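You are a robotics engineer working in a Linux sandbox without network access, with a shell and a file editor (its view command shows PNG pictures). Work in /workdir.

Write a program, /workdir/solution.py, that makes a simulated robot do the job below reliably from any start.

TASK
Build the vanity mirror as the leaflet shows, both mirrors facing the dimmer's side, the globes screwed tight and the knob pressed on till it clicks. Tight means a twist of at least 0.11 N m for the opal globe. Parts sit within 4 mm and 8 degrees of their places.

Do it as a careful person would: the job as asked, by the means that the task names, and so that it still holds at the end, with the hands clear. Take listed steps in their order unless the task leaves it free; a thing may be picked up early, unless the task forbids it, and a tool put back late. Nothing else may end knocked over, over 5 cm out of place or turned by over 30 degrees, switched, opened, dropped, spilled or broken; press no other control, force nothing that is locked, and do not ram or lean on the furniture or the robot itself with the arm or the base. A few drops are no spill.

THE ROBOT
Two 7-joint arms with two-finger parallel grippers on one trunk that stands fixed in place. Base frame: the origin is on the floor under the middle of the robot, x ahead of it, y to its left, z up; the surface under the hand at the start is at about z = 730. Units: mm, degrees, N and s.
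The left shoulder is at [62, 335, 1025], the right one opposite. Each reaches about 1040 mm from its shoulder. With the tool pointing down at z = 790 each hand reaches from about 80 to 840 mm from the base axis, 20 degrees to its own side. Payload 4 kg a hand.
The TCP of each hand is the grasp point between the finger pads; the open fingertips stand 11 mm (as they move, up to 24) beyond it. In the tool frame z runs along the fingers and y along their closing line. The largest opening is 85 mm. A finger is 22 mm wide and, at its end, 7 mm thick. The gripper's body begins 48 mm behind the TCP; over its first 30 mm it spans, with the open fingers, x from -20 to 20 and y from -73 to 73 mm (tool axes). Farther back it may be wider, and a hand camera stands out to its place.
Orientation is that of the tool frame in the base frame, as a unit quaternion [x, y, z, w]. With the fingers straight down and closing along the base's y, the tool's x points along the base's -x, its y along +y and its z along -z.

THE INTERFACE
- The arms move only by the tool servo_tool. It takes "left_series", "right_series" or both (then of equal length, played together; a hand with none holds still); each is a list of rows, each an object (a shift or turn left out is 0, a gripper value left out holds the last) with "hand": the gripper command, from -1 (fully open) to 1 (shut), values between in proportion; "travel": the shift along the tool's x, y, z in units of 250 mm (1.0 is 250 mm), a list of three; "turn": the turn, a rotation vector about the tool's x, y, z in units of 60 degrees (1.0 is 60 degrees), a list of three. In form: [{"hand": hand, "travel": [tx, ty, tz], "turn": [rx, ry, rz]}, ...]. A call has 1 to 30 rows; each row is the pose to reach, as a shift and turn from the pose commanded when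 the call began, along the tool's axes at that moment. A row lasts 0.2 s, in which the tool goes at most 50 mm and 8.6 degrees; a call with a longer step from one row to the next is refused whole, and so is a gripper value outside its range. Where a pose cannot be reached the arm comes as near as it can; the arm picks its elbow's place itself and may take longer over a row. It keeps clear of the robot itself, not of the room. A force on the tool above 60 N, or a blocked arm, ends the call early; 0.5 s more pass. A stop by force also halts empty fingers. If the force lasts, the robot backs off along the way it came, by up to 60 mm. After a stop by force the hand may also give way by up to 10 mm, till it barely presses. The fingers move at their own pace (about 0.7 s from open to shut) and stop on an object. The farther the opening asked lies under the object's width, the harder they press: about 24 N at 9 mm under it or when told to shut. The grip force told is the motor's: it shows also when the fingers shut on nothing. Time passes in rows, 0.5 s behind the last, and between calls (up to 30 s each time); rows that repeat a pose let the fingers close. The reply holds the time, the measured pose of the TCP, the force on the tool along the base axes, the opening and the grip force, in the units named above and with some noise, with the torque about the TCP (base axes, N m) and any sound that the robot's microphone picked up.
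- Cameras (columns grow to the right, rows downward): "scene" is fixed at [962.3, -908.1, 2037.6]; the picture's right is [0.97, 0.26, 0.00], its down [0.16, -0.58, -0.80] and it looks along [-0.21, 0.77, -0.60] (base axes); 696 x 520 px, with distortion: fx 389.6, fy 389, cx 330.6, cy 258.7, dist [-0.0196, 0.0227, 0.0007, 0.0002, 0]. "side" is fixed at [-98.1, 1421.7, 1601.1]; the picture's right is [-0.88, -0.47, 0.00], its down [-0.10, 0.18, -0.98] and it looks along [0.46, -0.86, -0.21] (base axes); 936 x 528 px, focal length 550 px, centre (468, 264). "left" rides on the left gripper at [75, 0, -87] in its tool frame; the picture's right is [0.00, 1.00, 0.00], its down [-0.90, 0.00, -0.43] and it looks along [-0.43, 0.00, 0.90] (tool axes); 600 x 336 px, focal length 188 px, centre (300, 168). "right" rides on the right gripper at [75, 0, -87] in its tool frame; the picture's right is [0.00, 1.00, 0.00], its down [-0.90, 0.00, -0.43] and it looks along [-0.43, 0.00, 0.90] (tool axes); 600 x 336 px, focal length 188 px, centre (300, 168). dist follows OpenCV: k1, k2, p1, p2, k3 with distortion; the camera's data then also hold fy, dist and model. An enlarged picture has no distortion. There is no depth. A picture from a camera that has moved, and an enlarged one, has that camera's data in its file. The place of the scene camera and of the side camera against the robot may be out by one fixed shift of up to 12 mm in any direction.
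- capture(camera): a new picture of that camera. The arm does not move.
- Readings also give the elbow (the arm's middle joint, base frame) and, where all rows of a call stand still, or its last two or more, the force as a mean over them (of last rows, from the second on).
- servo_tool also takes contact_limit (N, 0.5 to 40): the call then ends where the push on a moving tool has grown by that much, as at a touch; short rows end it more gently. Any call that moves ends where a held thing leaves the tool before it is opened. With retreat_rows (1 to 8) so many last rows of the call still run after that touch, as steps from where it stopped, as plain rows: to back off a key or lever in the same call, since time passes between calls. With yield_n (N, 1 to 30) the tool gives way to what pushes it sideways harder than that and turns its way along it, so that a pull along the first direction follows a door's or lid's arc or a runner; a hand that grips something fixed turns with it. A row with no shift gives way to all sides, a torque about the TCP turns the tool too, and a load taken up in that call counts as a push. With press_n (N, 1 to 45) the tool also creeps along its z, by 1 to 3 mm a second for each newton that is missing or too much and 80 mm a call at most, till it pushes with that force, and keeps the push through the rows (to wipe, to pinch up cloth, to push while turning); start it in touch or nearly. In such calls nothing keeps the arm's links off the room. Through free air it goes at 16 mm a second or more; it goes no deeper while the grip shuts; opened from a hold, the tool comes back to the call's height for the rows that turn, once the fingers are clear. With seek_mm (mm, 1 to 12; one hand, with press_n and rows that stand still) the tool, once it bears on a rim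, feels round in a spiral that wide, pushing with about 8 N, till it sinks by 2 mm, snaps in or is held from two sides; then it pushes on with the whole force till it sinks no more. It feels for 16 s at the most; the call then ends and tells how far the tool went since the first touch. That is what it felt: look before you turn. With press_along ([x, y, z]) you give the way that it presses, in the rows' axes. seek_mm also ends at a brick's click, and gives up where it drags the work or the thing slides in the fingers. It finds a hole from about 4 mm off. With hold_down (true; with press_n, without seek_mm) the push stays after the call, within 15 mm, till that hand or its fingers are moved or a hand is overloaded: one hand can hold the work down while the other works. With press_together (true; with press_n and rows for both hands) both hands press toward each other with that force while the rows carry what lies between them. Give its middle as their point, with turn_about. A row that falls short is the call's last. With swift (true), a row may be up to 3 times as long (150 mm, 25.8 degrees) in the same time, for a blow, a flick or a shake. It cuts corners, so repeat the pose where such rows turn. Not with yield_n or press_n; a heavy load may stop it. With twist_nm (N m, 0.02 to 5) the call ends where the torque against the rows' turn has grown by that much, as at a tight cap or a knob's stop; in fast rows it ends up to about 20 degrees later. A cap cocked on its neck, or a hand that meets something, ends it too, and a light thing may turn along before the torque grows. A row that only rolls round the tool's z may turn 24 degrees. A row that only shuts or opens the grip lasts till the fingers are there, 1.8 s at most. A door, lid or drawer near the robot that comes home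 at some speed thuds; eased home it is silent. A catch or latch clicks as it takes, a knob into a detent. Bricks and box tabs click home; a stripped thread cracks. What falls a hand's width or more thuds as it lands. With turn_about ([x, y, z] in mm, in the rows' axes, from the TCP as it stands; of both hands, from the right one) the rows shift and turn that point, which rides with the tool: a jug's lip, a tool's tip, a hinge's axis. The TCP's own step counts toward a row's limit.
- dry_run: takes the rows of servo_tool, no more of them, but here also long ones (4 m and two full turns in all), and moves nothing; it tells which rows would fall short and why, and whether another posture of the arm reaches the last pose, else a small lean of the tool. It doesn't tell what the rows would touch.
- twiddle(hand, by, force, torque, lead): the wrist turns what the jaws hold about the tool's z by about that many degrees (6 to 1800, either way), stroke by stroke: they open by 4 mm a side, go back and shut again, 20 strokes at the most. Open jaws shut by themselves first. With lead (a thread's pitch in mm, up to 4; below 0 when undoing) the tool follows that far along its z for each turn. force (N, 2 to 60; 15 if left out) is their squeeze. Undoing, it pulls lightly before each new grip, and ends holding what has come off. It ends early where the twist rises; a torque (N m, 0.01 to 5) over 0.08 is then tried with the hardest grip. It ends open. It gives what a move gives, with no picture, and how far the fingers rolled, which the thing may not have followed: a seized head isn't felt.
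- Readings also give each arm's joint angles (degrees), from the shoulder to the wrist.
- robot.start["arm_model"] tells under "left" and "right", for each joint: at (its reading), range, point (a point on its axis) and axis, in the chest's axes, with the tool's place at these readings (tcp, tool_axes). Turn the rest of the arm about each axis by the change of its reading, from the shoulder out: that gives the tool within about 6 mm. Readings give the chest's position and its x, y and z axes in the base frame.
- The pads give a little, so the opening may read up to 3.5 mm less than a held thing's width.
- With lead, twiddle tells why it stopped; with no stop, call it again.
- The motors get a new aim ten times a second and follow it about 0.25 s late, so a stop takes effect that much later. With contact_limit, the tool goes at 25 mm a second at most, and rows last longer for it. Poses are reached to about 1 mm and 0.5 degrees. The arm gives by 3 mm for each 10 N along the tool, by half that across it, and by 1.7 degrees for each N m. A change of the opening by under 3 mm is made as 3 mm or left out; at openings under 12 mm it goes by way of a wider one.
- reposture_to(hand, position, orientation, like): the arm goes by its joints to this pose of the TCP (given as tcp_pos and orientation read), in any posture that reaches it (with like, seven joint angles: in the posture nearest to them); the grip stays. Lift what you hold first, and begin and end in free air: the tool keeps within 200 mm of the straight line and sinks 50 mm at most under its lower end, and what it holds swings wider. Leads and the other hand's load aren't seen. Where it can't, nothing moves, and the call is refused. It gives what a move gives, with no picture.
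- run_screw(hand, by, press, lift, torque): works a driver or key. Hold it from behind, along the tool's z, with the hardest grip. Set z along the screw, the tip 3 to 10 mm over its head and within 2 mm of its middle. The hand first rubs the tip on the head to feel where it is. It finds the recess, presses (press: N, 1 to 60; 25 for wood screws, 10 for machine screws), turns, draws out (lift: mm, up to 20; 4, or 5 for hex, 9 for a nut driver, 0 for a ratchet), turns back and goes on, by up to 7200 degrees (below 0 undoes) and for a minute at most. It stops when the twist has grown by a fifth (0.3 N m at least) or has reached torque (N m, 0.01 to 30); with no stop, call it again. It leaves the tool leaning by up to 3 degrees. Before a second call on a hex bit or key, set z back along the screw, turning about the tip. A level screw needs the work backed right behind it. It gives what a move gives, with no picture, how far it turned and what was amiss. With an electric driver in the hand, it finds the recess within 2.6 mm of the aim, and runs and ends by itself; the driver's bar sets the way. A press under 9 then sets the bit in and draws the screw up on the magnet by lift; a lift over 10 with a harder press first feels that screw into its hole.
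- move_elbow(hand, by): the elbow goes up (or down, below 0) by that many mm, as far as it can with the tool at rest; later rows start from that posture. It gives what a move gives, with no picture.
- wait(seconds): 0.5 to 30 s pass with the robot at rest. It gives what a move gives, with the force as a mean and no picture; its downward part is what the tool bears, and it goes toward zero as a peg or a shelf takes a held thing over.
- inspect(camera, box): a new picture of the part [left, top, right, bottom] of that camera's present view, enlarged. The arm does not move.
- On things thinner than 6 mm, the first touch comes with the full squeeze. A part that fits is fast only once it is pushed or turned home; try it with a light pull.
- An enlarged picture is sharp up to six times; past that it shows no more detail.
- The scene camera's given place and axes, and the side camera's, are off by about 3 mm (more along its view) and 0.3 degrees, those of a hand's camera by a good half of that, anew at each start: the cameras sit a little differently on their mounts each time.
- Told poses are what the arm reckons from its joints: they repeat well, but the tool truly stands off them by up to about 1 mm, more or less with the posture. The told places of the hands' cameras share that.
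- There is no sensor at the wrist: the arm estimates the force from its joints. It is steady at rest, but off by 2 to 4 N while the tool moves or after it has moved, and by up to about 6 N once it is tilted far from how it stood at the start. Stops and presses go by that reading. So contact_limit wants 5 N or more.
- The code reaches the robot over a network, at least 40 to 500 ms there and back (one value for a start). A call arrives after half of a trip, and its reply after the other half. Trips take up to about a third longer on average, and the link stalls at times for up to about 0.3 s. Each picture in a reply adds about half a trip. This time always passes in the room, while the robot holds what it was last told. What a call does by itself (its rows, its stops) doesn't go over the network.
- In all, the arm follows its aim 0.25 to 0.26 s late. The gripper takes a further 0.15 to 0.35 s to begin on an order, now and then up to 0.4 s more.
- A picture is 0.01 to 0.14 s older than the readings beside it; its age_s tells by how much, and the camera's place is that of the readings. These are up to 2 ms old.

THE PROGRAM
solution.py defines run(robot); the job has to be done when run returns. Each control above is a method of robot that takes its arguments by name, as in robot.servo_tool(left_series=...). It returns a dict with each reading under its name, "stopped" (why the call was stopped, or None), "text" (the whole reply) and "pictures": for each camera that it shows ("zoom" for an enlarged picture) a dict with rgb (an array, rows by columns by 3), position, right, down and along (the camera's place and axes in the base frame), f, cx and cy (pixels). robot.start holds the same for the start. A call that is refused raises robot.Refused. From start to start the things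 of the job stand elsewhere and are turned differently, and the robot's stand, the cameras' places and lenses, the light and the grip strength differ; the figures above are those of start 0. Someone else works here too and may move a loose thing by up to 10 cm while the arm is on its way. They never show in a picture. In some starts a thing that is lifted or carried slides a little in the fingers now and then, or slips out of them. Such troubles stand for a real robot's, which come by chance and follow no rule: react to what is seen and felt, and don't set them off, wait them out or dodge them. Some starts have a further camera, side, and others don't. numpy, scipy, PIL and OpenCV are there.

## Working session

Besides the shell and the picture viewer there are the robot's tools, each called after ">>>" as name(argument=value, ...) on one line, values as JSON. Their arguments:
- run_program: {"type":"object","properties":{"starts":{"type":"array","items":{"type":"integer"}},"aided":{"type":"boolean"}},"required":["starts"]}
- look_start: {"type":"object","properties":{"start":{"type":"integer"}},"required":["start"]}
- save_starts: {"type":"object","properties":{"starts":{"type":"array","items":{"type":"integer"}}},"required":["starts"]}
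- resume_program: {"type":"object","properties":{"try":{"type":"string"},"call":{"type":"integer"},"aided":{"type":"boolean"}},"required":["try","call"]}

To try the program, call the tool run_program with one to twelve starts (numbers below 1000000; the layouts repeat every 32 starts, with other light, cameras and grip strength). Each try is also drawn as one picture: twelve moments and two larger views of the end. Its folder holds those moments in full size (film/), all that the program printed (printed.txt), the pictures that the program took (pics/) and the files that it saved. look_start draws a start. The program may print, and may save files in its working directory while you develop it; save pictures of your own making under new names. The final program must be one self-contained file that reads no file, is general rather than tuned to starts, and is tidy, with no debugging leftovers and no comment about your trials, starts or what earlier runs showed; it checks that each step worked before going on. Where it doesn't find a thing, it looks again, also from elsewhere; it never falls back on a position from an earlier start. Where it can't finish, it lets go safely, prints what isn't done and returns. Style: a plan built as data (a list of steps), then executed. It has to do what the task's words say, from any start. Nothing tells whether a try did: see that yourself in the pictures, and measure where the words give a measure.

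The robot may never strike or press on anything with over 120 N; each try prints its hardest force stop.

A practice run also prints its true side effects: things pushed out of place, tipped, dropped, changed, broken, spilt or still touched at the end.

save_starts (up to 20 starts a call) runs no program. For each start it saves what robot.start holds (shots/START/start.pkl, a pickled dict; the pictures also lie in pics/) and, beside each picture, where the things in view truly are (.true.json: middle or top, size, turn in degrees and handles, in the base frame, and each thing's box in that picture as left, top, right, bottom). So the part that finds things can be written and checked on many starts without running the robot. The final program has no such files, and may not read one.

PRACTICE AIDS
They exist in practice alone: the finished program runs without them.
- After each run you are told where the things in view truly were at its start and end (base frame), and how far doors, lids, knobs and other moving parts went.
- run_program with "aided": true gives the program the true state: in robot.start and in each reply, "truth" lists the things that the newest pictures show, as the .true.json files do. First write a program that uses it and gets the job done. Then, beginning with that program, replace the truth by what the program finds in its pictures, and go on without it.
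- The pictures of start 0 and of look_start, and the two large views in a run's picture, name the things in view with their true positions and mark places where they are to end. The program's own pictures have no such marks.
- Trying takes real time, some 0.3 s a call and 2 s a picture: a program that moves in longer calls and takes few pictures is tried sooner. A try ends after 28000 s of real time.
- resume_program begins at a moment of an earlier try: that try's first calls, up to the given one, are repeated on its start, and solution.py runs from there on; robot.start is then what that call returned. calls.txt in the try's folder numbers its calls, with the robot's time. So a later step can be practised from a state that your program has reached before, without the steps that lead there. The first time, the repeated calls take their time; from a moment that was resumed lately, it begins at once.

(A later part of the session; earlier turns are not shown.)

>>> run_program(starts=[20028,30016,40002,50020,60009,70029,80018,90005], aided=false)

```text
start 20028: the program ran to its end; ended at 1295 s after 570 calls; force stops 0; side effects: none; picture: runs/044_start20028/film.png
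truly, at the start (base frame, mm): vanity mirror base middle [370.0, 59.0, 756.0], turned 23.0 degrees; grooved post middle [306.0, 311.0, 822.0], turned -90.0 degrees; grooved post middle [306.0, 241.0, 822.0], turned -180.0 degrees; mirror panel middle [461.0, 327.0, 804.0], turned -90.0 degrees; light bar middle [489.0, -302.0, 752.0], turned -81.0 degrees; round magnifier middle [556.0, -348.0, 777.0], turned -78.0 degrees; opal globe middle [243.0, -196.0, 750.0], turned -110.0 degrees; opal globe middle [247.0, -76.0, 750.0], turned 107.0 degrees; opal globe middle [454.0, -111.0, 756.0], turned 16.0 degrees; opal globe middle [356.0, -136.0, 750.0], turned -122.0 degrees; dimmer knob middle [345.0, -346.0, 745.0], turned -71.0 degrees; oak globe rest middle [416.0, -243.0, 745.0], turned -90.0 degrees; purple work mat middle [391.0, 46.0, 733.0], turned -90.0 degrees; vanity mirror leaflet middle [685.0, 20.0, 863.0], turned -89.0 degrees; oak magnifier rest middle [307.0, -274.0, 747.0], turned -90.0 degrees; oak post rest middle [306.0, 276.0, 748.0], turned -90.0 degrees
truly, at the end (base frame, mm): vanity mirror base middle [370.0, 59.0, 756.0], turned 23.0 degrees; grooved post middle [454.0, 118.0, 825.0], turned -157.0 degrees; grooved post middle [269.0, 41.0, 825.0], turned 22.0 degrees; mirror panel middle [362.0, 80.0, 829.0], turned 23.0 degrees; light bar middle [362.0, 80.0, 910.0], turned -157.0 degrees; round magnifier middle [331.0, 11.0, 791.0], turned 22.0 degrees; opal globe middle [330.0, 66.0, 941.0], turned 59.0 degrees; opal globe middle [394.0, 94.0, 941.0], turned 78.0 degrees; opal globe middle [265.0, 39.0, 941.0], turned 60.0 degrees; opal globe middle [459.0, 121.0, 941.0], turned 76.0 degrees; dimmer knob middle [433.0, 53.0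, 775.0], turned -153.0 degrees
The vanity mirror is built.

start 30016: the program ran to its end; ended at 1393 s after 561 calls; force stops 0; side effects: none; picture: runs/044_start30016/film.png
truly, at the start (base frame, mm): vanity mirror base middle [510.0, 30.0, 756.0], turned 5.0 degrees; grooved post middle [411.0, 336.0, 822.0], turned -91.0 degrees; grooved post middle [410.0, 266.0, 822.0], turned 179.0 degrees; mirror panel middle [566.0, 349.0, 804.0], turned -91.0 degrees; light bar middle [684.0, -278.0, 751.0], turned 54.0 degrees; round magnifier middle [338.0, -305.0, 777.0], turned 100.0 degrees; opal globe middle [444.0, -284.0, 750.0], turned -165.0 degrees; opal globe middle [346.0, -89.0, 750.0], turned -143.0 degrees; opal globe middle [332.0, -172.0, 750.0], turned 169.0 degrees; opal globe middle [412.0, -360.0, 750.0], turned -67.0 degrees; dimmer knob middle [441.0, -105.0, 745.0], turned 76.0 degrees; purple work mat middle [492.0, 70.0, 733.0], turned -91.0 degrees; vanity mirror leaflet middle [790.0, 69.0, 863.0], turned -89.0 degrees; oak post rest middle [410.0, 301.0, 748.0], turned -91.0 degrees; oak mirror rest middle [566.0, 349.0, 747.0], turned -91.0 degrees; oak magnifier rest middle [403.0, -248.0, 747.0], turned -91.0 degrees
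truly, at the end (base frame, mm): vanity mirror base middle [511.0, 30.0, 756.0], turned 5.0 degrees; grooved post middle [609.0, 61.0, 825.0], turned -174.0 degrees; grooved post middle [409.0, 43.0, 825.0], turned 5.0 degrees; mirror panel middle [509.0, 52.0, 829.0], turned 5.0 degrees; light bar middle [508.0, 52.0, 910.0], turned 5.0 degrees; round magnifier middle [459.0, -4.0, 791.0], turned 5.0 degrees; opal globe middle [613.0, 62.0, 941.0], turned 35.0 degrees; opal globe middle [474.0, 49.0, 941.0], turned 67.0 degrees; opal globe middle [404.0, 42.0, 941.0], turned 26.0 degrees; opal globe middle [543.0, 55.0, 941.0], turned -91.0 degrees; dimmer knob middle [568.0, 5.0, 775.0], turned -54.0 degrees
The vanity mirror is built.

start 40002: the program ran to its end; ended at 1271 s after 589 calls; force stops 0; side effects: none; picture: runs/044_start40002/film.png
truly, at the start (base frame, mm): vanity mirror base middle [442.0, 84.0, 756.0], turned -14.0 degrees; grooved post middle [342.0, 344.0, 822.0], turned -89.0 degrees; grooved post middle [343.0, 274.0, 822.0], turned -179.0 degrees; mirror panel middle [497.0, 361.0, 804.0], turned -89.0 degrees; light bar middle [438.0, -385.0, 750.0], turned 6.0 degrees; round magnifier middle [395.0, -211.0, 777.0], turned -55.0 degrees; opal globe middle [367.0, -48.0, 750.0], turned -61.0 degrees; opal globe middle [486.0, -56.0, 750.0], turned -140.0 degrees; opal globe middle [526.0, -167.0, 750.0], turned 34.0 degrees; opal globe middle [627.0, -301.0, 744.0], turned 43.0 degrees; dimmer knob middle [589.0, -215.0, 745.0], turned -33.0 degrees; oak globe rest middle [458.0, -209.0, 745.0], turned -89.0 degrees; oak magnifier rest middle [348.0, -241.0, 747.0], turned -89.0 degrees; purple work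 mat middle [430.0, 80.0, 733.0], turned -89.0 degrees; oak post rest middle [342.0, 309.0, 748.0], turned -89.0 degrees; oak mirror rest middle [497.0, 361.0, 747.0], turned -89.0 degrees
truly, at the end (base frame, mm): vanity mirror base middle [442.0, 84.0, 756.0], turned -14.0 degrees; grooved post middle [349.0, 129.0, 825.0], turned -14.0 degrees; grooved post middle [544.0, 82.0, 825.0], turned 166.0 degrees; mirror panel middle [446.0, 106.0, 829.0], turned -13.0 degrees; light bar middle [446.0, 106.0, 910.0], turned 166.0 degrees; round magnifier middle [381.0, 69.0, 791.0], turned -14.0 degrees; opal globe middle [344.0, 131.0, 941.0], turned -150.0 degrees; opal globe middle [548.0, 80.0, 941.0], turned 100.0 degrees; opal globe middle [412.0, 114.0, 941.0], turned -115.0 degrees; opal globe middle [480.0, 97.0, 941.0], turned -134.0 degrees; dimmer knob middle [488.0, 42.0, 775.0], turned 133.0 degrees
stand the magnifier in the base: the magnifier has slid too far in the fingers
The vanity mirror is built.

start 50020: the program ran to its end; ended at 1508 s after 722 calls; force stops 0; side effects: none; picture: runs/044_start50020/film.png
truly, at the start (base frame, mm): vanity mirror base middle [343.0, -33.0, 756.0], turned -120.0 degrees; grooved post middle [313.0, 234.0, 822.0], turned -92.0 degrees; grooved post middle [310.0, 164.0, 822.0], turned 178.0 degrees; mirror panel middle [468.0, 243.0, 804.0], turned -92.0 degrees; light bar middle [518.0, -218.0, 752.0], turned 87.0 degrees; round magnifier middle [290.0, -466.0, 777.0], turned -166.0 degrees; opal globe middle [276.0, -279.0, 750.0], turned 161.0 degrees; opal globe middle [344.0, -223.0, 750.0], turned -113.0 degrees; opal globe middle [483.0, -420.0, 750.0], turned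 -177.0 degrees; opal globe middle [608.0, -283.0, 744.0], turned -45.0 degrees; dimmer knob middle [224.0, -199.0, 745.0], turned 60.0 degrees; purple work mat middle [388.0, -34.0, 733.0], turned -92.0 degrees; oak globe rest middle [403.0, -325.0, 745.0], turned -92.0 degrees; oak post rest middle [311.0, 199.0, 748.0], turned -92.0 degrees; oak mirror rest middle [468.0, 243.0, 747.0], turned -92.0 degrees; oak magnifier rest middle [292.0, -351.0, 747.0], turned -92.0 degrees
truly, at the end (base frame, mm): vanity mirror base middle [343.0, -33.0, 756.0], turned -120.0 degrees; grooved post middle [311.0, -131.0, 825.0], turned 60.0 degrees; grooved post middle [412.0, 42.0, 825.0], turned -120.0 degrees; mirror panel middle [362.0, -44.0, 829.0], turned -120.0 degrees; light bar middle [362.0, -44.0, 910.0], turned -120.0 degrees; round magnifier middle [344.0, 30.0, 791.0], turned -120.0 degrees; opal globe middle [344.0, -74.0, 941.0], turned -66.0 degrees; opal globe middle [309.0, -135.0, 941.0], turned -68.0 degrees; opal globe middle [379.0, -14.0, 941.0], turned -52.0 degrees; opal globe middle [414.0, 47.0, 941.0], turned -87.0 degrees; dimmer knob middle [289.0, -65.0, 775.0], turned -124.0 degrees; oak magnifier rest middle [291.0, -351.0, 747.0], turned -92.0 degrees
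slide the mirror panel between the posts: the mirror panel is no longer where it was
The vanity mirror is built.

start 60009: the program ran to its end; ended at 1380 s after 563 calls; force stops 0; side effects: none; picture: runs/044_start60009/film.png
truly, at the start (base frame, mm): vanity mirror base middle [558.0, 56.0, 756.0], turned -91.0 degrees; grooved post middle [453.0, 324.0, 822.0], turned -91.0 degrees; grooved post middle [452.0, 254.0, 822.0], turned 179.0 degrees; mirror panel middle [609.0, 336.0, 804.0], turned -91.0 degrees; light bar middle [705.0, -270.0, 752.0], turned 41.0 degrees; round magnifier middle [366.0, -47.0, 777.0], turned -17.0 degrees; opal globe middle [649.0, -77.0, 750.0], turned -132.0 degrees; opal globe middle [518.0, -188.0, 750.0], turned -58.0 degrees; opal globe middle [467.0, -362.0, 750.0], turned 17.0 degrees; opal globe middle [646.0, -129.0, 750.0], turned 47.0 degrees; dimmer knob middle [363.0, -108.0, 745.0], turned -166.0 degrees; purple work mat middle [533.0, 57.0, 733.0], turned -91.0 degrees; oak magnifier rest middle [442.0, -261.0, 747.0], turned -91.0 degrees; oak globe rest middle [553.0, -233.0, 745.0], turned -91.0 degrees; oak post rest middle [453.0, 289.0, 748.0], turned -91.0 degrees; oak mirror rest middle [609.0, 336.0, 747.0], turned -91.0 degrees
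truly, at the end (base frame, mm): vanity mirror base middle [558.0, 56.0, 756.0], turned -91.0 degrees; grooved post middle [578.0, -44.0, 825.0], turned 89.0 degrees; grooved post middle [582.0, 156.0, 825.0], turned -91.0 degrees; mirror panel middle [580.0, 55.0, 829.0], turned -91.0 degrees; light bar middle [580.0, 56.0, 910.0], turned -91.0 degrees; round magnifier middle [529.0, 112.0, 791.0], turned -91.0 degrees; opal globe middle [579.0, 21.0, 941.0], turned -75.0 degrees; opal globe middle [578.0, -49.0, 941.0], turned -158.0 degrees; opal globe middle [580.0, 91.0, 941.0], turned 149.0 degrees; opal globe middle [582.0, 161.0, 941.0], turned -122.0 degrees; dimmer knob middle [527.0, 2.0, 775.0], turned -106.0 degrees
The vanity mirror is built.

start 70029: the program ran to its end; ended at 1499 s after 649 calls; force stops 0; side effects: none; picture: runs/044_start70029/film.png
truly, at the start (base frame, mm): vanity mirror base middle [474.0, 151.0, 756.0], turned 15.0 degrees; grooved post middle [366.0, 448.0, 822.0], turned -91.0 degrees; grooved post middle [365.0, 378.0, 822.0], turned 179.0 degrees; mirror panel middle [521.0, 461.0, 804.0], turned -91.0 degrees; light bar middle [621.0, -201.0, 752.0], turned 30.0 degrees; round magnifier middle [312.0, -82.0, 777.0], turned -121.0 degrees; opal globe middle [412.0, -233.0, 750.0], turned -16.0 degrees; opal globe middle [287.0, 95.0, 750.0], turned 145.0 degrees; opal globe middle [372.0, -86.0, 750.0], turned 27.0 degrees; opal globe middle [300.0, -172.0, 750.0], turned 51.0 degrees; dimmer knob middle [325.0, 28.0, 745.0], turned -18.0 degrees; purple work mat middle [447.0, 182.0, 733.0], turned -91.0 degrees; oak globe rest middle [469.0, -108.0, 745.0], turned -91.0 degrees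; oak post rest middle [365.0, 413.0, 748.0], turned -91.0 degrees; oak magnifier rest middle [358.0, -137.0, 747.0], turned -91.0 degrees; oak mirror rest middle [521.0, 461.0, 747.0], turned -91.0 degrees
truly, at the end (base frame, mm): vanity mirror base middle [474.0, 151.0, 756.0], turned 15.0 degrees; grooved post middle [372.0, 146.0, 825.0], turned 15.0 degrees; grooved post middle [566.0, 197.0, 825.0], turned -165.0 degrees; mirror panel middle [470.0, 172.0, 829.0], turned 15.0 degrees; light bar middle [469.0, 172.0, 910.0], turned -165.0 degrees; round magnifier middle [429.0, 108.0, 791.0], turned 15.0 degrees; opal globe middle [367.0, 144.0, 941.0], turned 50.0 degrees; opal globe middle [435.0, 163.0, 941.0], turned -120.0 degrees; opal globe middle [570.0, 199.0, 941.0], turned -97.0 degrees; opal globe middle [503.0, 181.0, 941.0], turned 81.0 degrees; dimmer knob middle [535.0, 136.0, 775.0], turned 114.0 degrees; oak post rest middle [365.0, 413.0, 748.0], turned -91.0 degrees; oak mirror rest middle [521.0, 461.0, 747.0], turned -91.0 degrees
set globe 4 in its socket: the right hand did not get through: stopped in row 6 (right hand): the held thing left the tool; the commanded pose is now the measured one
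set the knob on its shaft: the right hand did not get through: stopped in row 7 (right hand): the held thing left the tool; the commanded pose is now the measured one
The vanity mirror is built.

start 80018: the program ran to its end; ended at 1361 s after 603 calls; force stops 0; side effects: none; picture: runs/044_start80018/film.png
truly, at the start (base frame, mm): vanity mirror base middle [456.0, 45.0, 756.0], turned -99.0 degrees; grooved post middle [368.0, 290.0, 822.0], turned -90.0 degrees; grooved post middle [368.0, 220.0, 822.0], turned 180.0 degrees; mirror panel middle [523.0, 305.0, 804.0], turned -90.0 degrees; light bar middle [572.0, -265.0, 752.0], turned -90.0 degrees; round magnifier middle [318.0, -249.0, 777.0], turned -91.0 degrees; opal globe middle [363.0, -398.0, 750.0], turned -59.0 degrees; opal globe middle [582.0, -85.0, 750.0], turned 94.0 degrees; opal globe middle [388.0, -161.0, 750.0], turned -18.0 degrees; opal globe middle [541.0, -386.0, 750.0], turned -13.0 degrees; dimmer knob middle [271.0, -144.0, 742.0], turned 93.0 degrees; oak globe rest middle [477.0, -265.0, 745.0], turned -90.0 degrees; oak magnifier rest middle [367.0, -295.0, 747.0], turned -90.0 degrees; vanity mirror leaflet middle [742.0, 41.0, 863.0], turned -92.0 degrees; purple work mat middle [453.0, 25.0, 733.0], turned -90.0 degrees; oak mirror rest middle [523.0, 305.0, 747.0], turned -90.0 degrees
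truly, at the end (base frame, mm): vanity mirror base middle [456.0, 45.0, 756.0], turned -99.0 degrees; grooved post middle [494.0, 141.0, 825.0], turned -99.0 degrees; grooved post middle [461.0, -57.0, 825.0], turned 81.0 degrees; mirror panel middle [477.0, 42.0, 829.0], turned -99.0 degrees; light bar middle [477.0, 41.0, 910.0], turned 81.0 degrees; round magnifier middle [435.0, 105.0, 791.0], turned -99.0 degrees; opal globe middle [472.0, 7.0, 941.0], turned -161.0 degrees; opal globe middle [483.0, 76.0, 941.0], turned -78.0 degrees; opal globe middle [494.0, 145.0, 941.0], turned 39.0 degrees; opal globe middle [461.0, -62.0, 941.0], turned -119.0 degrees; dimmer knob middle [417.0, -4.0, 775.0], turned -172.0 degrees
The vanity mirror is built.

start 90005: the program ran to its end; ended at 1420 s after 567 calls; force stops 0; side effects: none; picture: runs/044_start90005/film.png
truly, at the start (base frame, mm): vanity mirror base middle [336.0, 25.0, 756.0], turned -31.0 degrees; grooved post middle [312.0, 265.0, 822.0], turned -89.0 degrees; grooved post middle [313.0, 195.0, 822.0], turned -179.0 degrees; mirror panel middle [466.0, 282.0, 804.0], turned -89.0 degrees; light bar middle [533.0, -396.0, 752.0], turned -98.0 degrees; round magnifier middle [218.0, -191.0, 771.0], turned 177.0 degrees; opal globe middle [391.0, -427.0, 750.0], turned -35.0 degrees; opal globe middle [302.0, -150.0, 750.0], turned -9.0 degrees; opal globe middle [524.0, -219.0, 750.0], turned -93.0 degrees; opal globe middle [364.0, -351.0, 750.0], turned 174.0 degrees; dimmer knob middle [334.0, -240.0, 745.0], turned -56.0 degrees; purple work mat middle [401.0, 1.0, 733.0], turned -89.0 degrees; oak globe rest middle [430.0, -288.0, 745.0], turned -89.0 degrees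; oak magnifier rest middle [320.0, -320.0, 747.0], turned -89.0 degrees; oak post rest middle [312.0, 230.0, 748.0], turned -89.0 degrees; vanity mirror leaflet middle [690.0, 30.0, 863.0], turned -90.0 degrees
truly, at the end (base frame, mm): vanity mirror base middle [336.0, 25.0, 756.0], turned -31.0 degrees; grooved post middle [262.0, 95.0, 825.0], turned -31.0 degrees; grooved post middle [433.0, -7.0, 825.0], turned 149.0 degrees; mirror panel middle [347.0, 44.0, 829.0], turned -31.0 degrees; light bar middle [347.0, 44.0, 910.0], turned 149.0 degrees; round magnifier middle [274.0, 28.0, 791.0], turned -31.0 degrees; opal globe middle [377.0, 26.0, 941.0], turned -61.0 degrees; opal globe middle [257.0, 98.0, 941.0], turned -47.0 degrees; opal globe middle [317.0, 62.0, 941.0], turned -50.0 degrees; opal globe middle [437.0, -10.0, 941.0], turned 154.0 degrees; dimmer knob middle [368.0, -29.0, 775.0], turned 168.0 degrees
The vanity mirror is built.
```

```bash
cd /workdir; cp solution.py dev/final_v2.py; cat > dev/sheet.py <<'E'
import sys,glob
from PIL import Image, ImageDraw
r,lo,hi,step=sys.argv[1],*map(int,sys.argv[2:5])
fs=[f for f in sorted(glob.glob(f'/workdir/runs/{r}/pics/*_zoom.png')) if lo<=int(f.split('/')[-1].split('_')[0])<=hi][::step][:48]
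M=Image.new('RGB',(8*220,((len(fs)+7)//8)*123))
for i,f in enumerate(fs):
    im=Image.open(f).convert('RGB').resize((220,123)); ImageDraw.Draw(im).text((4,4),f.split('/')[-1][:3],fill=(255,255,0)); M.paste(im,((i%8)*220,(i//8)*123))
M.save('/workdir/pics/'+sys.argv[5])
E
grep twiddle runs/044_start40002/calls.txt | tail -1; grep -m1 twiddle runs/044_start50020/calls.txt; python dev/sheet.py 044_start40002 455 545 1 s1.png; python dev/sheet.py 044_start50020 150 330 2 s2.png
```

```text
438 1039.0 s twiddle
424 685.4 s twiddle
```

View /workdir/pics/s1.png

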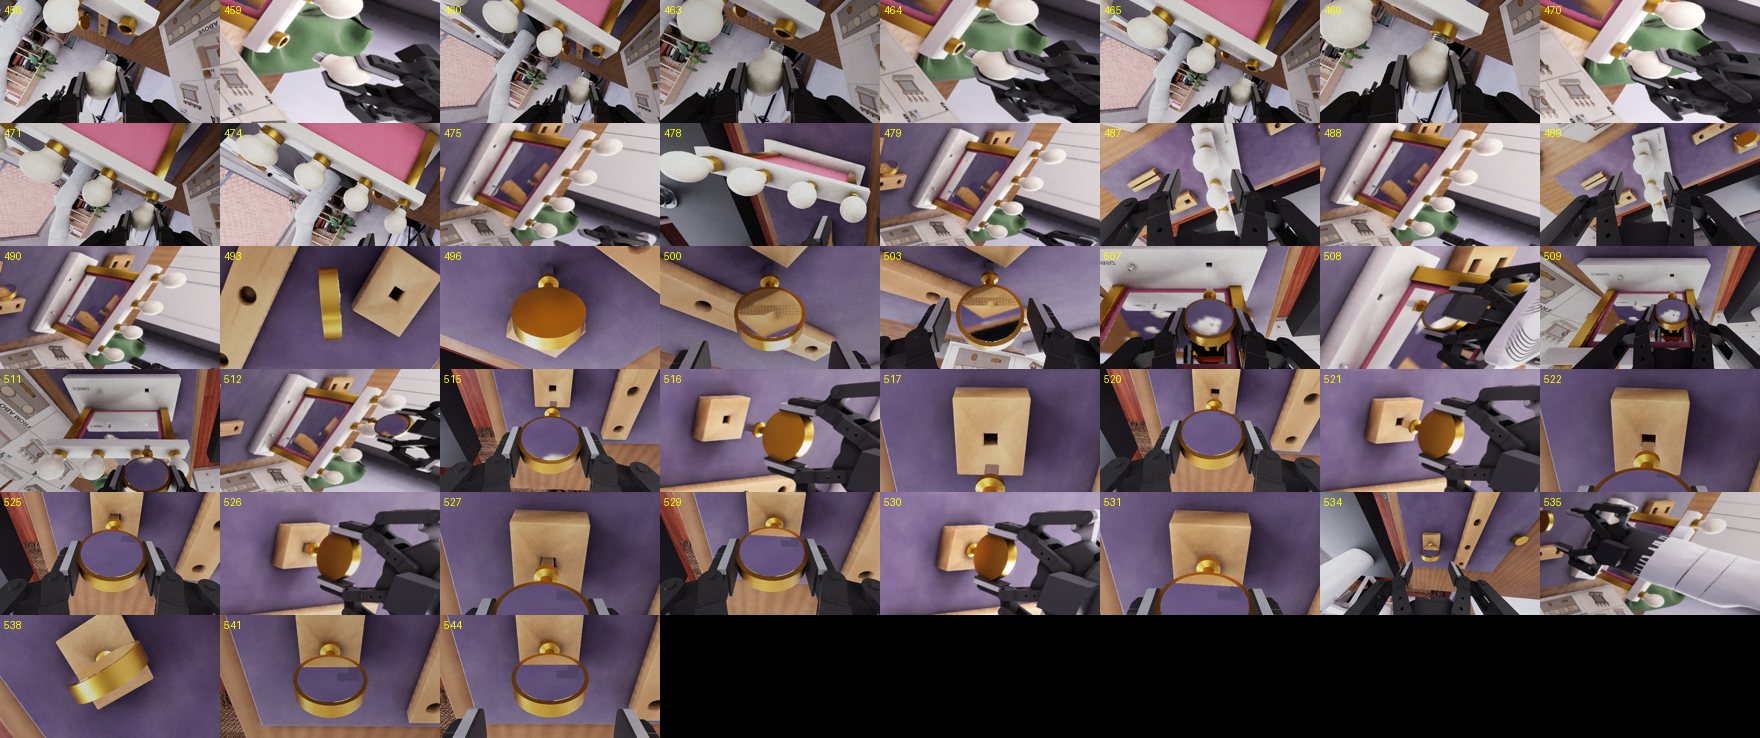

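View /workdir/pics/s2.png

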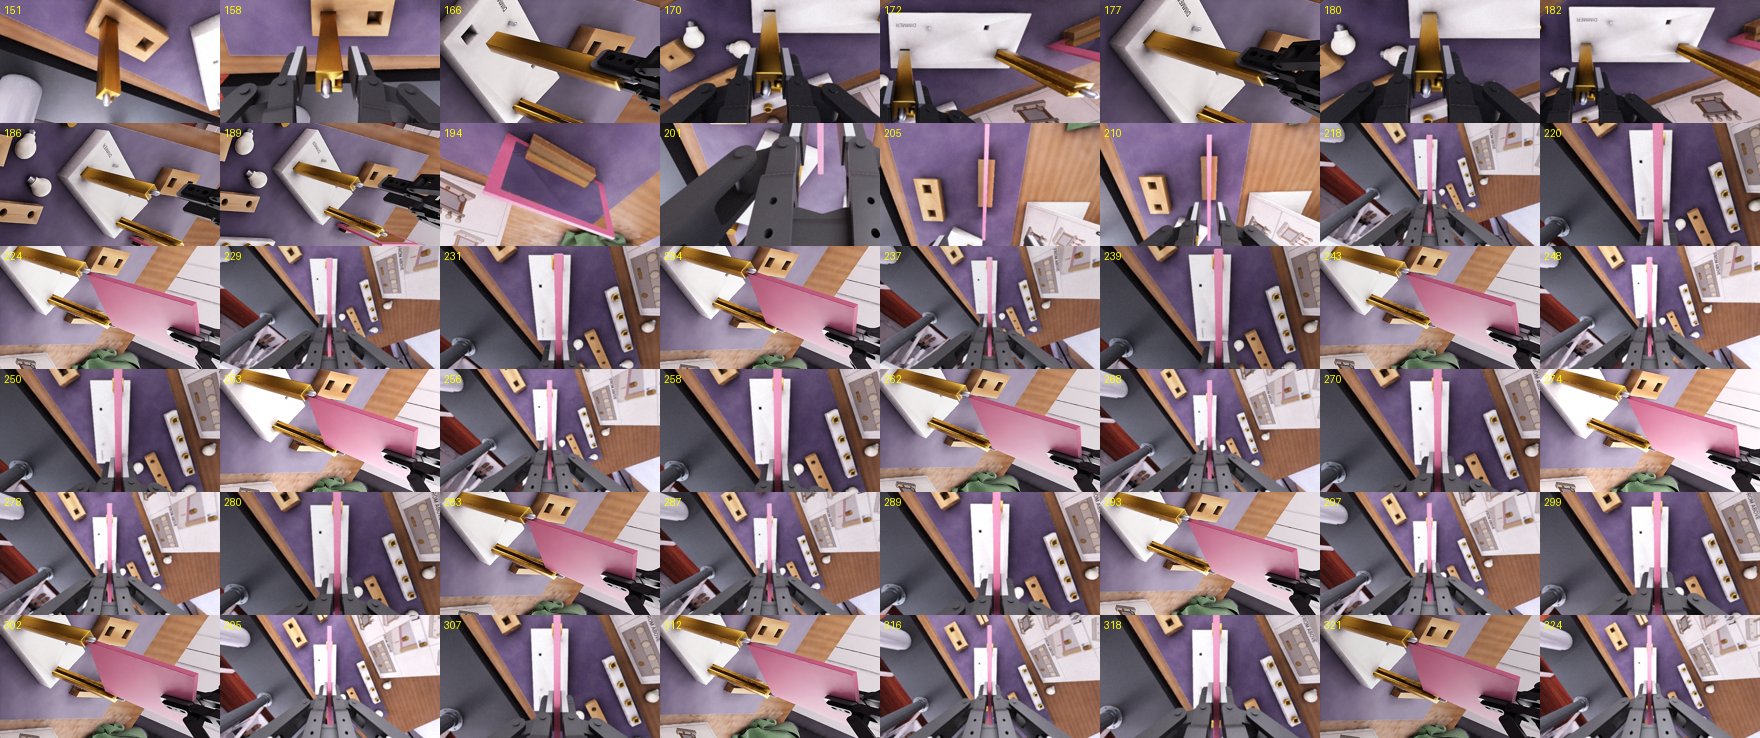

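```bash
cd /workdir; ls; ls runs | tail -20; cmp solution.py dev/final_v2.py && echo same; wc -l src/*.py
```

```text
dev
pics
runs
shots
solution.py
src
start0
041_start8122
041_start9147
042_start28
042_start60
043_start124
043_start47
043_start55
043_start57
043_start59
043_start60
043_start62
043_start92
044_start20028
044_start30016
044_start40002
044_start50020
044_start60009
044_start70029
044_start80018
044_start90005
same
   118 src/a_geometry.py
   150 src/b_shapes.py
   128 src/c_pictures.py
   226 src/d_fitting.py
   223 src/e_arm.py
   187 src/f_planning.py
    52 src/g_crew.py
   178 src/h_finding.py
   224 src/i_grasping.py
   241 src/j_watch.py
   393 src/k_job.py
  2120 total
```

```bash
cd /workdir; cat src/k_job.py
```

```text
# ---------------------------------------------------------------- the work

THREAD_PITCH, THREAD_TURN, TIGHTENING_NM = 2.0, 1080.0, 0.18
TWISTING = Handling(GLOBE, 36.0, [0 * Z], (Y,), (0,), ((0, 14, 0),), ALL_ROUND, stand_off=45, least_spare=15)
STROKE = -np.linspace(0, 60, 16)
STROKING = Handling(GLOBE, 36.0, [-3 * Z], (Y,), (15, 22, 30), ((0, 13, 0),), ALL_ROUND, sweep=STROKE[3::3],
                    stand_off=45, least_spare=15)
PRESSING = Handling(KNOB, 0.0, [18 * Z], (Y,), (6, 10, 17, 25, 35, 45, 55), ((10, 0, 0), (-10, 0, 0)), ALL_ROUND,
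                    stand_off=25, least_spare=15)
NUDGES = [0 * X] * 2 + [bearing(turn) for turn in (90, 270, 0, 180)] + [1.9 * bearing(turn) for turn in range(30, 390, 60)]


class Job(Watch):
    """Takes parts to their places; whereabouts are the poses where the part in hand would be if it had slipped."""

    whereabouts = ()

    def hosts(self, place):
        return self.world.assembly() if place.host is self.world.base else [place.host] if place.host else []

    def confirm(self, arm, part):
        """Measures the part that the hand is about to take; returns the small motion that this shows."""
        before = part.pose
        result = fit([self.picture(arm, outline(part))], [standing([part], 1.5, 0.2, 0.1, 2)], self.world.things, 3)[0]
        if result.quality < FAIR_FIT or offset_from(part, before) > 6:
            part.pose = before
            raise Trouble(f"the {part.shape.name} is no longer where it was")
        return part.pose @ inv(before)

    def pick_up(self, part, transfer):
        arm, handling = transfer.arm, HANDLING[part.shape]
        arm.fingers(handling.opening_in(Room(self.world, [part]), transfer.tool))
        self.go(arm, backed(transfer.tool, handling.stand_off))
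        tool = self.confirm(arm, part) @ transfer.tool
        arm.move(backed(tool, handling.stand_off - 10))
        if arm.feel(tool, 8, 5) and apart(arm.pose, tool)[0] > 2:
            raise Trouble(f"the hand met something on its way to the {part.shape.name}")
        self.confirm(arm, part)
        arm.fingers(max(handling.width - 12, 0))
        if abs(arm.opening - handling.width + 1) > 3.5:
            raise Trouble(f"the fingers did not close on the {part.shape.name}")
        arm.load, part.seat, self.whereabouts = part, None, [part.pose]
        arm.in_hand = arm.as_gripped = inv(transfer.grasp)
        arm.move(shifted(arm.aim, Z * 32), 6)
        if self.world.base.is_under(part.centre) and not self.sees_base(self.both_pictures(outline(self.world.base))):
            arm.feel(shifted(arm.aim, -Z * 32))
            self.let_go(arm)
            raise Trouble(f"the base came up with the {part.shape.name}")

    def sight(self, arm, place):
        """Measures the part in the fingers and what it goes into, in the same pictures."""
        world, part, hosts = self.world, arm.load, self.hosts(place)
        if not arm.holds():
            raise Trouble(f"the {part.shape.name} has slipped from the fingers")
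        part.pose = arm.pose @ arm.in_hand
        views = self.both_pictures(np.vstack([outline(part), carried(place.pose, part.shape.corners)]))
        views += [self.picture(arm, outline(*hosts))] if hosts else []
        world.set_base(world.base.pose)
        if any(result.quality < FAIR_FIT for result in measure_held(views, arm, world, hosts)[1:]):
            raise Trouble(f"the {hosts[0].shape.name} is no longer where it was")

    def as_held(self, arm, place):
        """The cost of putting the held part at the place, and the place as the part will be turned in it."""
        access = Access(Room(self.world, [arm.load]), arm, HANDLING[arm.load.shape], place, inv(arm.in_hand)[None], 0.0)
        cost, tool = access.best(0)
        return cost, None if tool is None else Place(place.host, place.offset @ inv(place.pose) @ tool @ arm.in_hand, place.depth)

    def lower(self, arm, place, nudge):
        """Lowers the held part just into its place and then all the way; tells whether it got there."""
        part = arm.load
        feet = np.array([-X, X]) * max(part.shape.box[1, 0] - 30, 0)
        arm.move(shifted(place.pose @ inv(arm.in_hand), nudge + Z * (place.depth + 4)), 4)
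        for height in [place.depth - 4] * (place.depth > 14) + [-1 if place.depth else -3]:
            touched = arm.feel(shifted(arm.aim, Z * (place.pose[2, 3] + height - (arm.aim @ arm.in_hand)[2, 3])))
            if touched and height > 0:
                return False
            self.sight(arm, place)
            off = carried(part.pose, feet) - carried(shifted(place.pose, Z * max(height, 0)), feet)
            allowed = max(3, 0.05 * place.depth) if place.depth else 7
            if np.abs(off[:, 2]).max() > allowed or norm(off, axis=1).max() > 8:
                return False
            if place.depth and angle(part.pose[:3, 2], place.pose[:3, 2]) > 9:
                return False
        return True

    def raise_to(self, arm, place, height):
        arm.move(shifted(arm.aim, Z * max(place.pose[2, 3] + height - (arm.aim @ arm.in_hand)[2, 3], 0)), 6)

    def let_go(self, arm):
        part = arm.load
        part.pose = arm.pose @ arm.in_hand
        arm.load = None
        arm.fingers(HANDLING[part.shape].opening_in(Room(self.world, [part]), arm.aim))
        arm.move(backed(arm.aim, HANDLING[part.shape].stand_off), 10)

    def put_down(self, arm, place):
        """Carries the held part to a place and sets it in; where it meets a rim it is lifted and aimed anew."""
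        name, place = arm.load.shape.name, self.as_held(arm, place)[1]
        if place is None:
            raise Trouble(f"the {name} cannot be put there as it sits in the fingers")
        self.go(arm, shifted(place.pose @ inv(arm.in_hand), Z * (place.depth + 35)))
        self.sight(arm, place)
        height, self.whereabouts = place.depth + 35, [place.pose]
        for nudge in NUDGES:
            if self.as_held(arm, place)[1] is None:
                raise Trouble(f"the {name} has slid too far in the fingers")
            arm.follow(arm.line(shifted(place.pose @ inv(arm.in_hand), Z * height), 8))
            height = place.depth + 8
            arm.move(shifted(place.pose @ inv(arm.in_hand), Z * height), 8)
            self.sight(arm, place)
            if self.lower(arm, place, place.pose[:3, :3] @ nudge * HANDLING[arm.load.shape].slack):
                return self.let_go(arm)
            self.raise_to(arm, place, height + 4)
            self.sight(arm, place)
        raise Trouble(f"the {name} did not go in")

    def set_aside(self, arm):
        """Puts the held part down in its rest or on a free spot of the mat; failing that, just as it hangs."""
        planner, hanging = Planner(self.world, [arm], arm.load), frame(axes=HAND_DOWN) @ arm.in_hand
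        lowest = min(carried(hanging, arm.load.shape.skin)[:, 2].min(), -fingertip(arm.opening) - 3)
        lie = Lie(rotation_vector(hanging[:3, :3]), hanging[2, 3] - lowest, 360)
        stops = planner.stops + [(100.0, place) for place in planner.free_places(lie, 20)]
        if self.troubles > 2 and arm.load.shape is not PANEL:
            stops = [(penalty, stop) for penalty, stop in stops if stop.host is None]
        stops = [(penalty + self.as_held(arm, stop)[0], stop) for penalty, stop in stops]
        if not stops:
            raise Trouble(f"there is no place to put the {arm.load.shape.name} down")
        self.put_down(arm, min(stops, key=lambda entry: entry[0])[1])

    def sits_at(self, part, seat, views):
        """Measures a part against the base; tells whether it is at the seat, the right way round."""
        world = self.world
        world.set_base(world.base.pose)
        part.pose = world.base.pose @ seat

        def resting():
            return Freedom([part], (2, 2, 2, 1, 1, 0.3), np.eye(3), part.pose[:3, 3])

        poses = lookalikes(part.shape, part.pose) if part.seat is None else [part.pose]
        best_fit(views, part, poses, resting, world.things, 4, 0.15)
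        others = standing([thing for thing in world.assembly() if thing is not part], 1, 0.5, 0.1, 0.5)
        quality = fit(views, [resting(), others], world.things, 3)[0].quality
        distance, turn = apart(part.pose, world.base.pose @ seat)
        return quality > FAIR_FIT and distance < 3.5 and turn < 7

    def check_seat(self, part, seat):
        """Takes a part as built in if it is seen at its seat, at once or from closer by."""
        world = self.world
        seat = min(seat @ HANDLING[part.shape].symmetries, key=lambda pose: apart(world.base.pose @ pose, part.pose)[1])
        views = self.both_pictures(outline(part, *world.all(BAR) * (part.shape is GLOBE) or [world.base]))
        views += [self.front_view(part)] if part.shape in (PANEL, MAGNIFIER) else []
        if not self.sits_at(part, seat, views):
            part.pose = world.base.pose @ seat
            if not self.sits_at(part, seat, views + self.close_views(part)):
                raise Trouble(f"the {part.shape.name} is not seen at its place")
        part.seat = seat

    def seated(self, seat):
        """The part that is built in at or just over a seat, if any."""
        return next((thing for thing in self.world.assembly()[1:] if apart(thing.seat, seat)[0] < 8), None)

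    def make_room(self, part, place):
        """Takes a loose neighbour away from a part that no hand gets at; first one that alone is in the way."""
        world = self.world
        near = [thing for thing in world.things if thing.shape in HANDLING and thing.seat is None
                and thing is not part and norm(thing.centre - part.centre) < 90 + thing.shape.radius]

        def cost_without(*others):
            return Planner(world.without(*others), self.arms, part).plan(place).cost

        if cost_without(*near) == np.inf:
            near = []
        for other in sorted(near, key=lambda other: (cost_without(other), norm(other.centre - part.centre))):
            self.locate(other)
            transfer = Planner(world, self.arms, other, self.troubles).away_from(part.centre)
            if transfer.arm:
                self.pick_up(other, transfer)
                return self.put_down(transfer.arm, transfer.place)
        raise Trouble(f"no grasp takes the {part.shape.name} to its place")

    def build_in(self, shape, seat, depth):
        """Takes a loose part of the shape to its seat on the base."""
        world = self.world
        if self.seated(seat):
            return
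        place = Place(world.base, seat, depth)
        self.locate_base()
        loose = [thing for thing in world.all(shape) if thing.seat is None]
        if not loose:
            loose = [Thing(shape, level(*world.mat.centre[:2], 0))]
            world.things += loose
            self.search(loose[0])
        part = min(loose, key=lambda thing: norm(thing.pose[:3, 3] - place.pose[:3, 3]))
        if len(loose) > 1 and norm(part.pose[:3, 3] - place.pose[:3, 3]) > 30:
            part = min(loose, key=lambda thing: Planner(world, self.arms, thing, self.troubles).plan(place).cost)
        for _ in range(6):
            self.locate(part)
            if norm(part.centre - carried(place.pose, shape.centre)) < 3.5:
                with suppress(Trouble):
                    return self.check_seat(part, seat)
            transfer = Planner(world, self.arms, part, self.troubles).plan(place)
            if transfer.arm is None:
                self.make_room(part, place)
                continue
            self.pick_up(part, transfer)
            self.put_down(transfer.arm, transfer.place)
            if transfer.place is place:
                return self.check_seat(part, seat)
        raise Trouble(f"the {shape.name} got no nearer to its place")

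    def reach_for(self, part, *handlings):
        """Brings a hand to stand off from a built-in part, by the first handling that gets at it.

        Returns the arm, the tool's pose at the part and that handling.
        """
        place, room = Place(None, part.pose), Room(self.world, [part])
        for handling in handlings:
            choices = [(access.best(index)[0] + penalty, arm, access.best(index)[1]) for arm in self.arms
                       for access in [Access(room, arm, handling, place, handling.grasps)]
                       for index, penalty in enumerate(handling.penalties)]
            _, arm, tool = min(choices, key=lambda choice: choice[0])
            if tool is not None:
                break
        else:
            raise Trouble(f"no hand gets at the {part.shape.name}")
        grasp = inv(part.pose) @ tool
        arm.fingers(handling.opening)
        self.go(arm, backed(tool, handling.stand_off))
        if not self.sees_base(self.both_pictures(outline(*self.world.assembly()))):
            self.locate_base()
            raise Trouble("the base was not where it had been")
        return arm, part.pose @ grasp, handling

    @staticmethod
    def twist_upright(arm):
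        """Screws a globe in by rolling the wrist; tells whether the torque was reached."""
        for _ in range(4):
            reply = arm.twiddle(720, lead=THREAD_PITCH, torque=TIGHTENING_NM, force=15)
            if "torque asked for" in str(reply["stopped"]) + reply["text"]:
                return True
        return False

    @staticmethod
    def twist_leaning(arm, globe, tool):
        """Screws a far globe in by swinging a leaning hand round it; tells whether it got tight.

        The whole arm's torque reading is coarse, so the globe has to stop several strokes in a row right at their
        start, or to hold against the slipping fingers long after the thread's end.
        """
        stroke = [globe.pose @ level(0, 0, 0, yaw) @ inv(globe.pose) @ tool for yaw in STROKE]
        stalls, swung = 0, 0.0
        for _ in range(45):
            arm.fingers(STROKING.width - 12)
            arm.send(stroke[1:], twist_nm=0.3)
            arm.fingers(STROKING.opening - 4)
            reached = np.argmin([apart(pose, arm.pose)[1] for pose in stroke])
            arm.follow(stroke[reached::-1] + stroke[:1])
            stalls, swung = stalls + 1 if reached < 3 else 0, swung - STROKE[reached]
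            if stalls >= (3 if swung > 0.9 * THREAD_TURN else 6) or swung > 1.6 * THREAD_TURN:
                return True
        return False

    def screw_tight(self, seat):
        globe = self.seated(seat)
        arm, tool, handling = self.reach_for(globe, TWISTING, STROKING)
        arm.move(backed(tool, 35), 12)
        if arm.feel(tool, 8, 5) and apart(arm.pose, tool)[0] > 2:
            raise Trouble("the hand met something on its way to the globe")
        tight = self.twist_upright(arm) if handling is TWISTING else self.twist_leaning(arm, globe, tool)
        arm.fingers(handling.opening + 6)
        arm.move(backed(arm.aim, handling.stand_off), 10)
        self.check_seat(globe, seat)
        if not tight:
            raise Trouble("the globe did not get tight")

    def press_home(self, seat):
        knob = self.seated(seat)
        arm, tool, _ = self.reach_for(knob, PRESSING)
        arm.fingers(0.0)
        heard = len(self.link.sounds)
        arm.move(shifted(tool, Z * 12), 10)
        arm.feel(shifted(tool, -Z * 4))
        arm.press_down(25)
        arm.move(backed(arm.aim, 25), 10)
        arm.move(backed(tool, PRESSING.stand_off), 10)
        knob.clicked |= any("snap" in sound or "click" in sound for sound in self.link.sounds[heard:])
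        if not knob.clicked:
            raise Trouble("the knob did not click")
        self.check_seat(knob, seat)

    def look_over(self):
        """Checks the finished work from the dimmer's side."""
        world = self.world
        front = heading(world.base.pose[:3, 1])
        views = [self.look(outline(*world.assembly()), 360, (45, 55, 65), front + side * np.array([20, 40, 60, 80]), world.base)
                 for side in (1, -1)]
        if not self.sees_base(views):
            raise Trouble("the base is no longer where it was")
        for part in world.assembly()[1:]:
            if not self.sits_at(part, part.seat, views):
                self.check_seat(part, part.seat)

    def clear_hands(self):
        for arm in self.arms:
            self.park(arm)

    def recover(self):
        """Leaves both hands empty and clear of the work."""
        for arm in sorted(self.arms, key=lambda arm: arm.load is not None):
            arm.forget_aim()
            if arm.load is None:
                self.back_off(arm)
            elif arm.holds():
                with suppress(Trouble):
                    arm.rise(arm.aim[2, 3] + np.clip(1000 - arm.aim[2, 3], 40, 160))
                self.locate_base()
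                self.set_aside(arm)
            else:
                part, arm.load = arm.load, None
                self.back_off(arm)
                part.pose, *elsewhere = self.whereabouts
                self.locate(part, *elsewhere)

    def give_up(self):
        """Puts down what is held, if need be right where it is, and takes the hands away."""
        with suppress(Trouble, Fatal):
            self.recover()
        for arm in self.arms:
            with suppress(Trouble):
                if arm.load:
                    arm.feel(shifted(arm.aim, Z * (TABLE_Z - arm.aim[2, 3])), 6, 5)
                    self.let_go(arm)
                self.park(arm)

    def back_off(self, arm):
        if Room(self.world).round_hand(arm.pose, arm.opening) < 15:
            arm.fingers(min(arm.opening + 15, Arm.FULL_OPENING) if arm.reading("grasp_force") > 3 else arm.asked)
            arm.feel(backed(arm.aim, 55), 12, 5)


# ---------------------------------------------------------------- the plan

@dataclass
class Step:
    title: str
    action: object
    arguments: tuple = ()


def make_plan():
    """The leaflet's steps; seats are poses in the base's frame, each with the depth that the part goes in."""
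    knob = level(55, -30, 0)
    plan = [Step("find the parts", Job.take_stock),
            Step("measure the base", Job.calibrate),
            Step("stand the first post in the base", Job.build_in, (POST, level(-100, 22, -22, 0), 22)),
            Step("stand the second post in the base", Job.build_in, (POST, level(100, 22, -22, 180), 22)),
            Step("slide the mirror panel between the posts", Job.build_in, (PANEL, level(0, 22, 0), 128)),
            Step("lay the light bar on the posts", Job.build_in, (BAR, level(0, 22, 128), 12))]
    for number, x in enumerate(LAMP_PLACES, 1):
        plan += [Step(f"set globe {number} in its socket", Job.build_in, (GLOBE, level(x, 22, 189), 6)),
                 Step(f"screw globe {number} tight", Job.screw_tight, (level(x, 22, 183),))]
    return plan + [Step("stand the magnifier in the base", Job.build_in, (MAGNIFIER, level(-55, -30, 40), 16)),
                   Step("set the knob on its shaft", Job.build_in, (KNOB, shifted(knob, 2 * Z), 9)),
                   Step("press the knob on till it clicks", Job.press_home, (knob,)),
                   Step("look the work over", Job.look_over),
                   Step("take the hands away", Job.clear_hands)]


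def perform(job, step, tries=8):
    """Carries a step out, clearing up and beginning it anew after each trouble."""
    for job.troubles in range(tries):
        try:
            if job.troubles:
                job.recover()
            return step.action(job, *step.arguments)
        except Trouble as trouble:
            print(f"{step.title}: {trouble}")
    raise Fatal(f"could not {step.title}")


def run(robot):
    job, pending = Job(robot), make_plan()
    try:
        while pending:
            perform(job, pending[0])
            pending.pop(0)
    except Fatal as reason:
        job.give_up()
        print(f"Stopped: {reason}. Not done: " + "; ".join(step.title for step in pending))
    else:
        print("The vanity mirror is built.")
```

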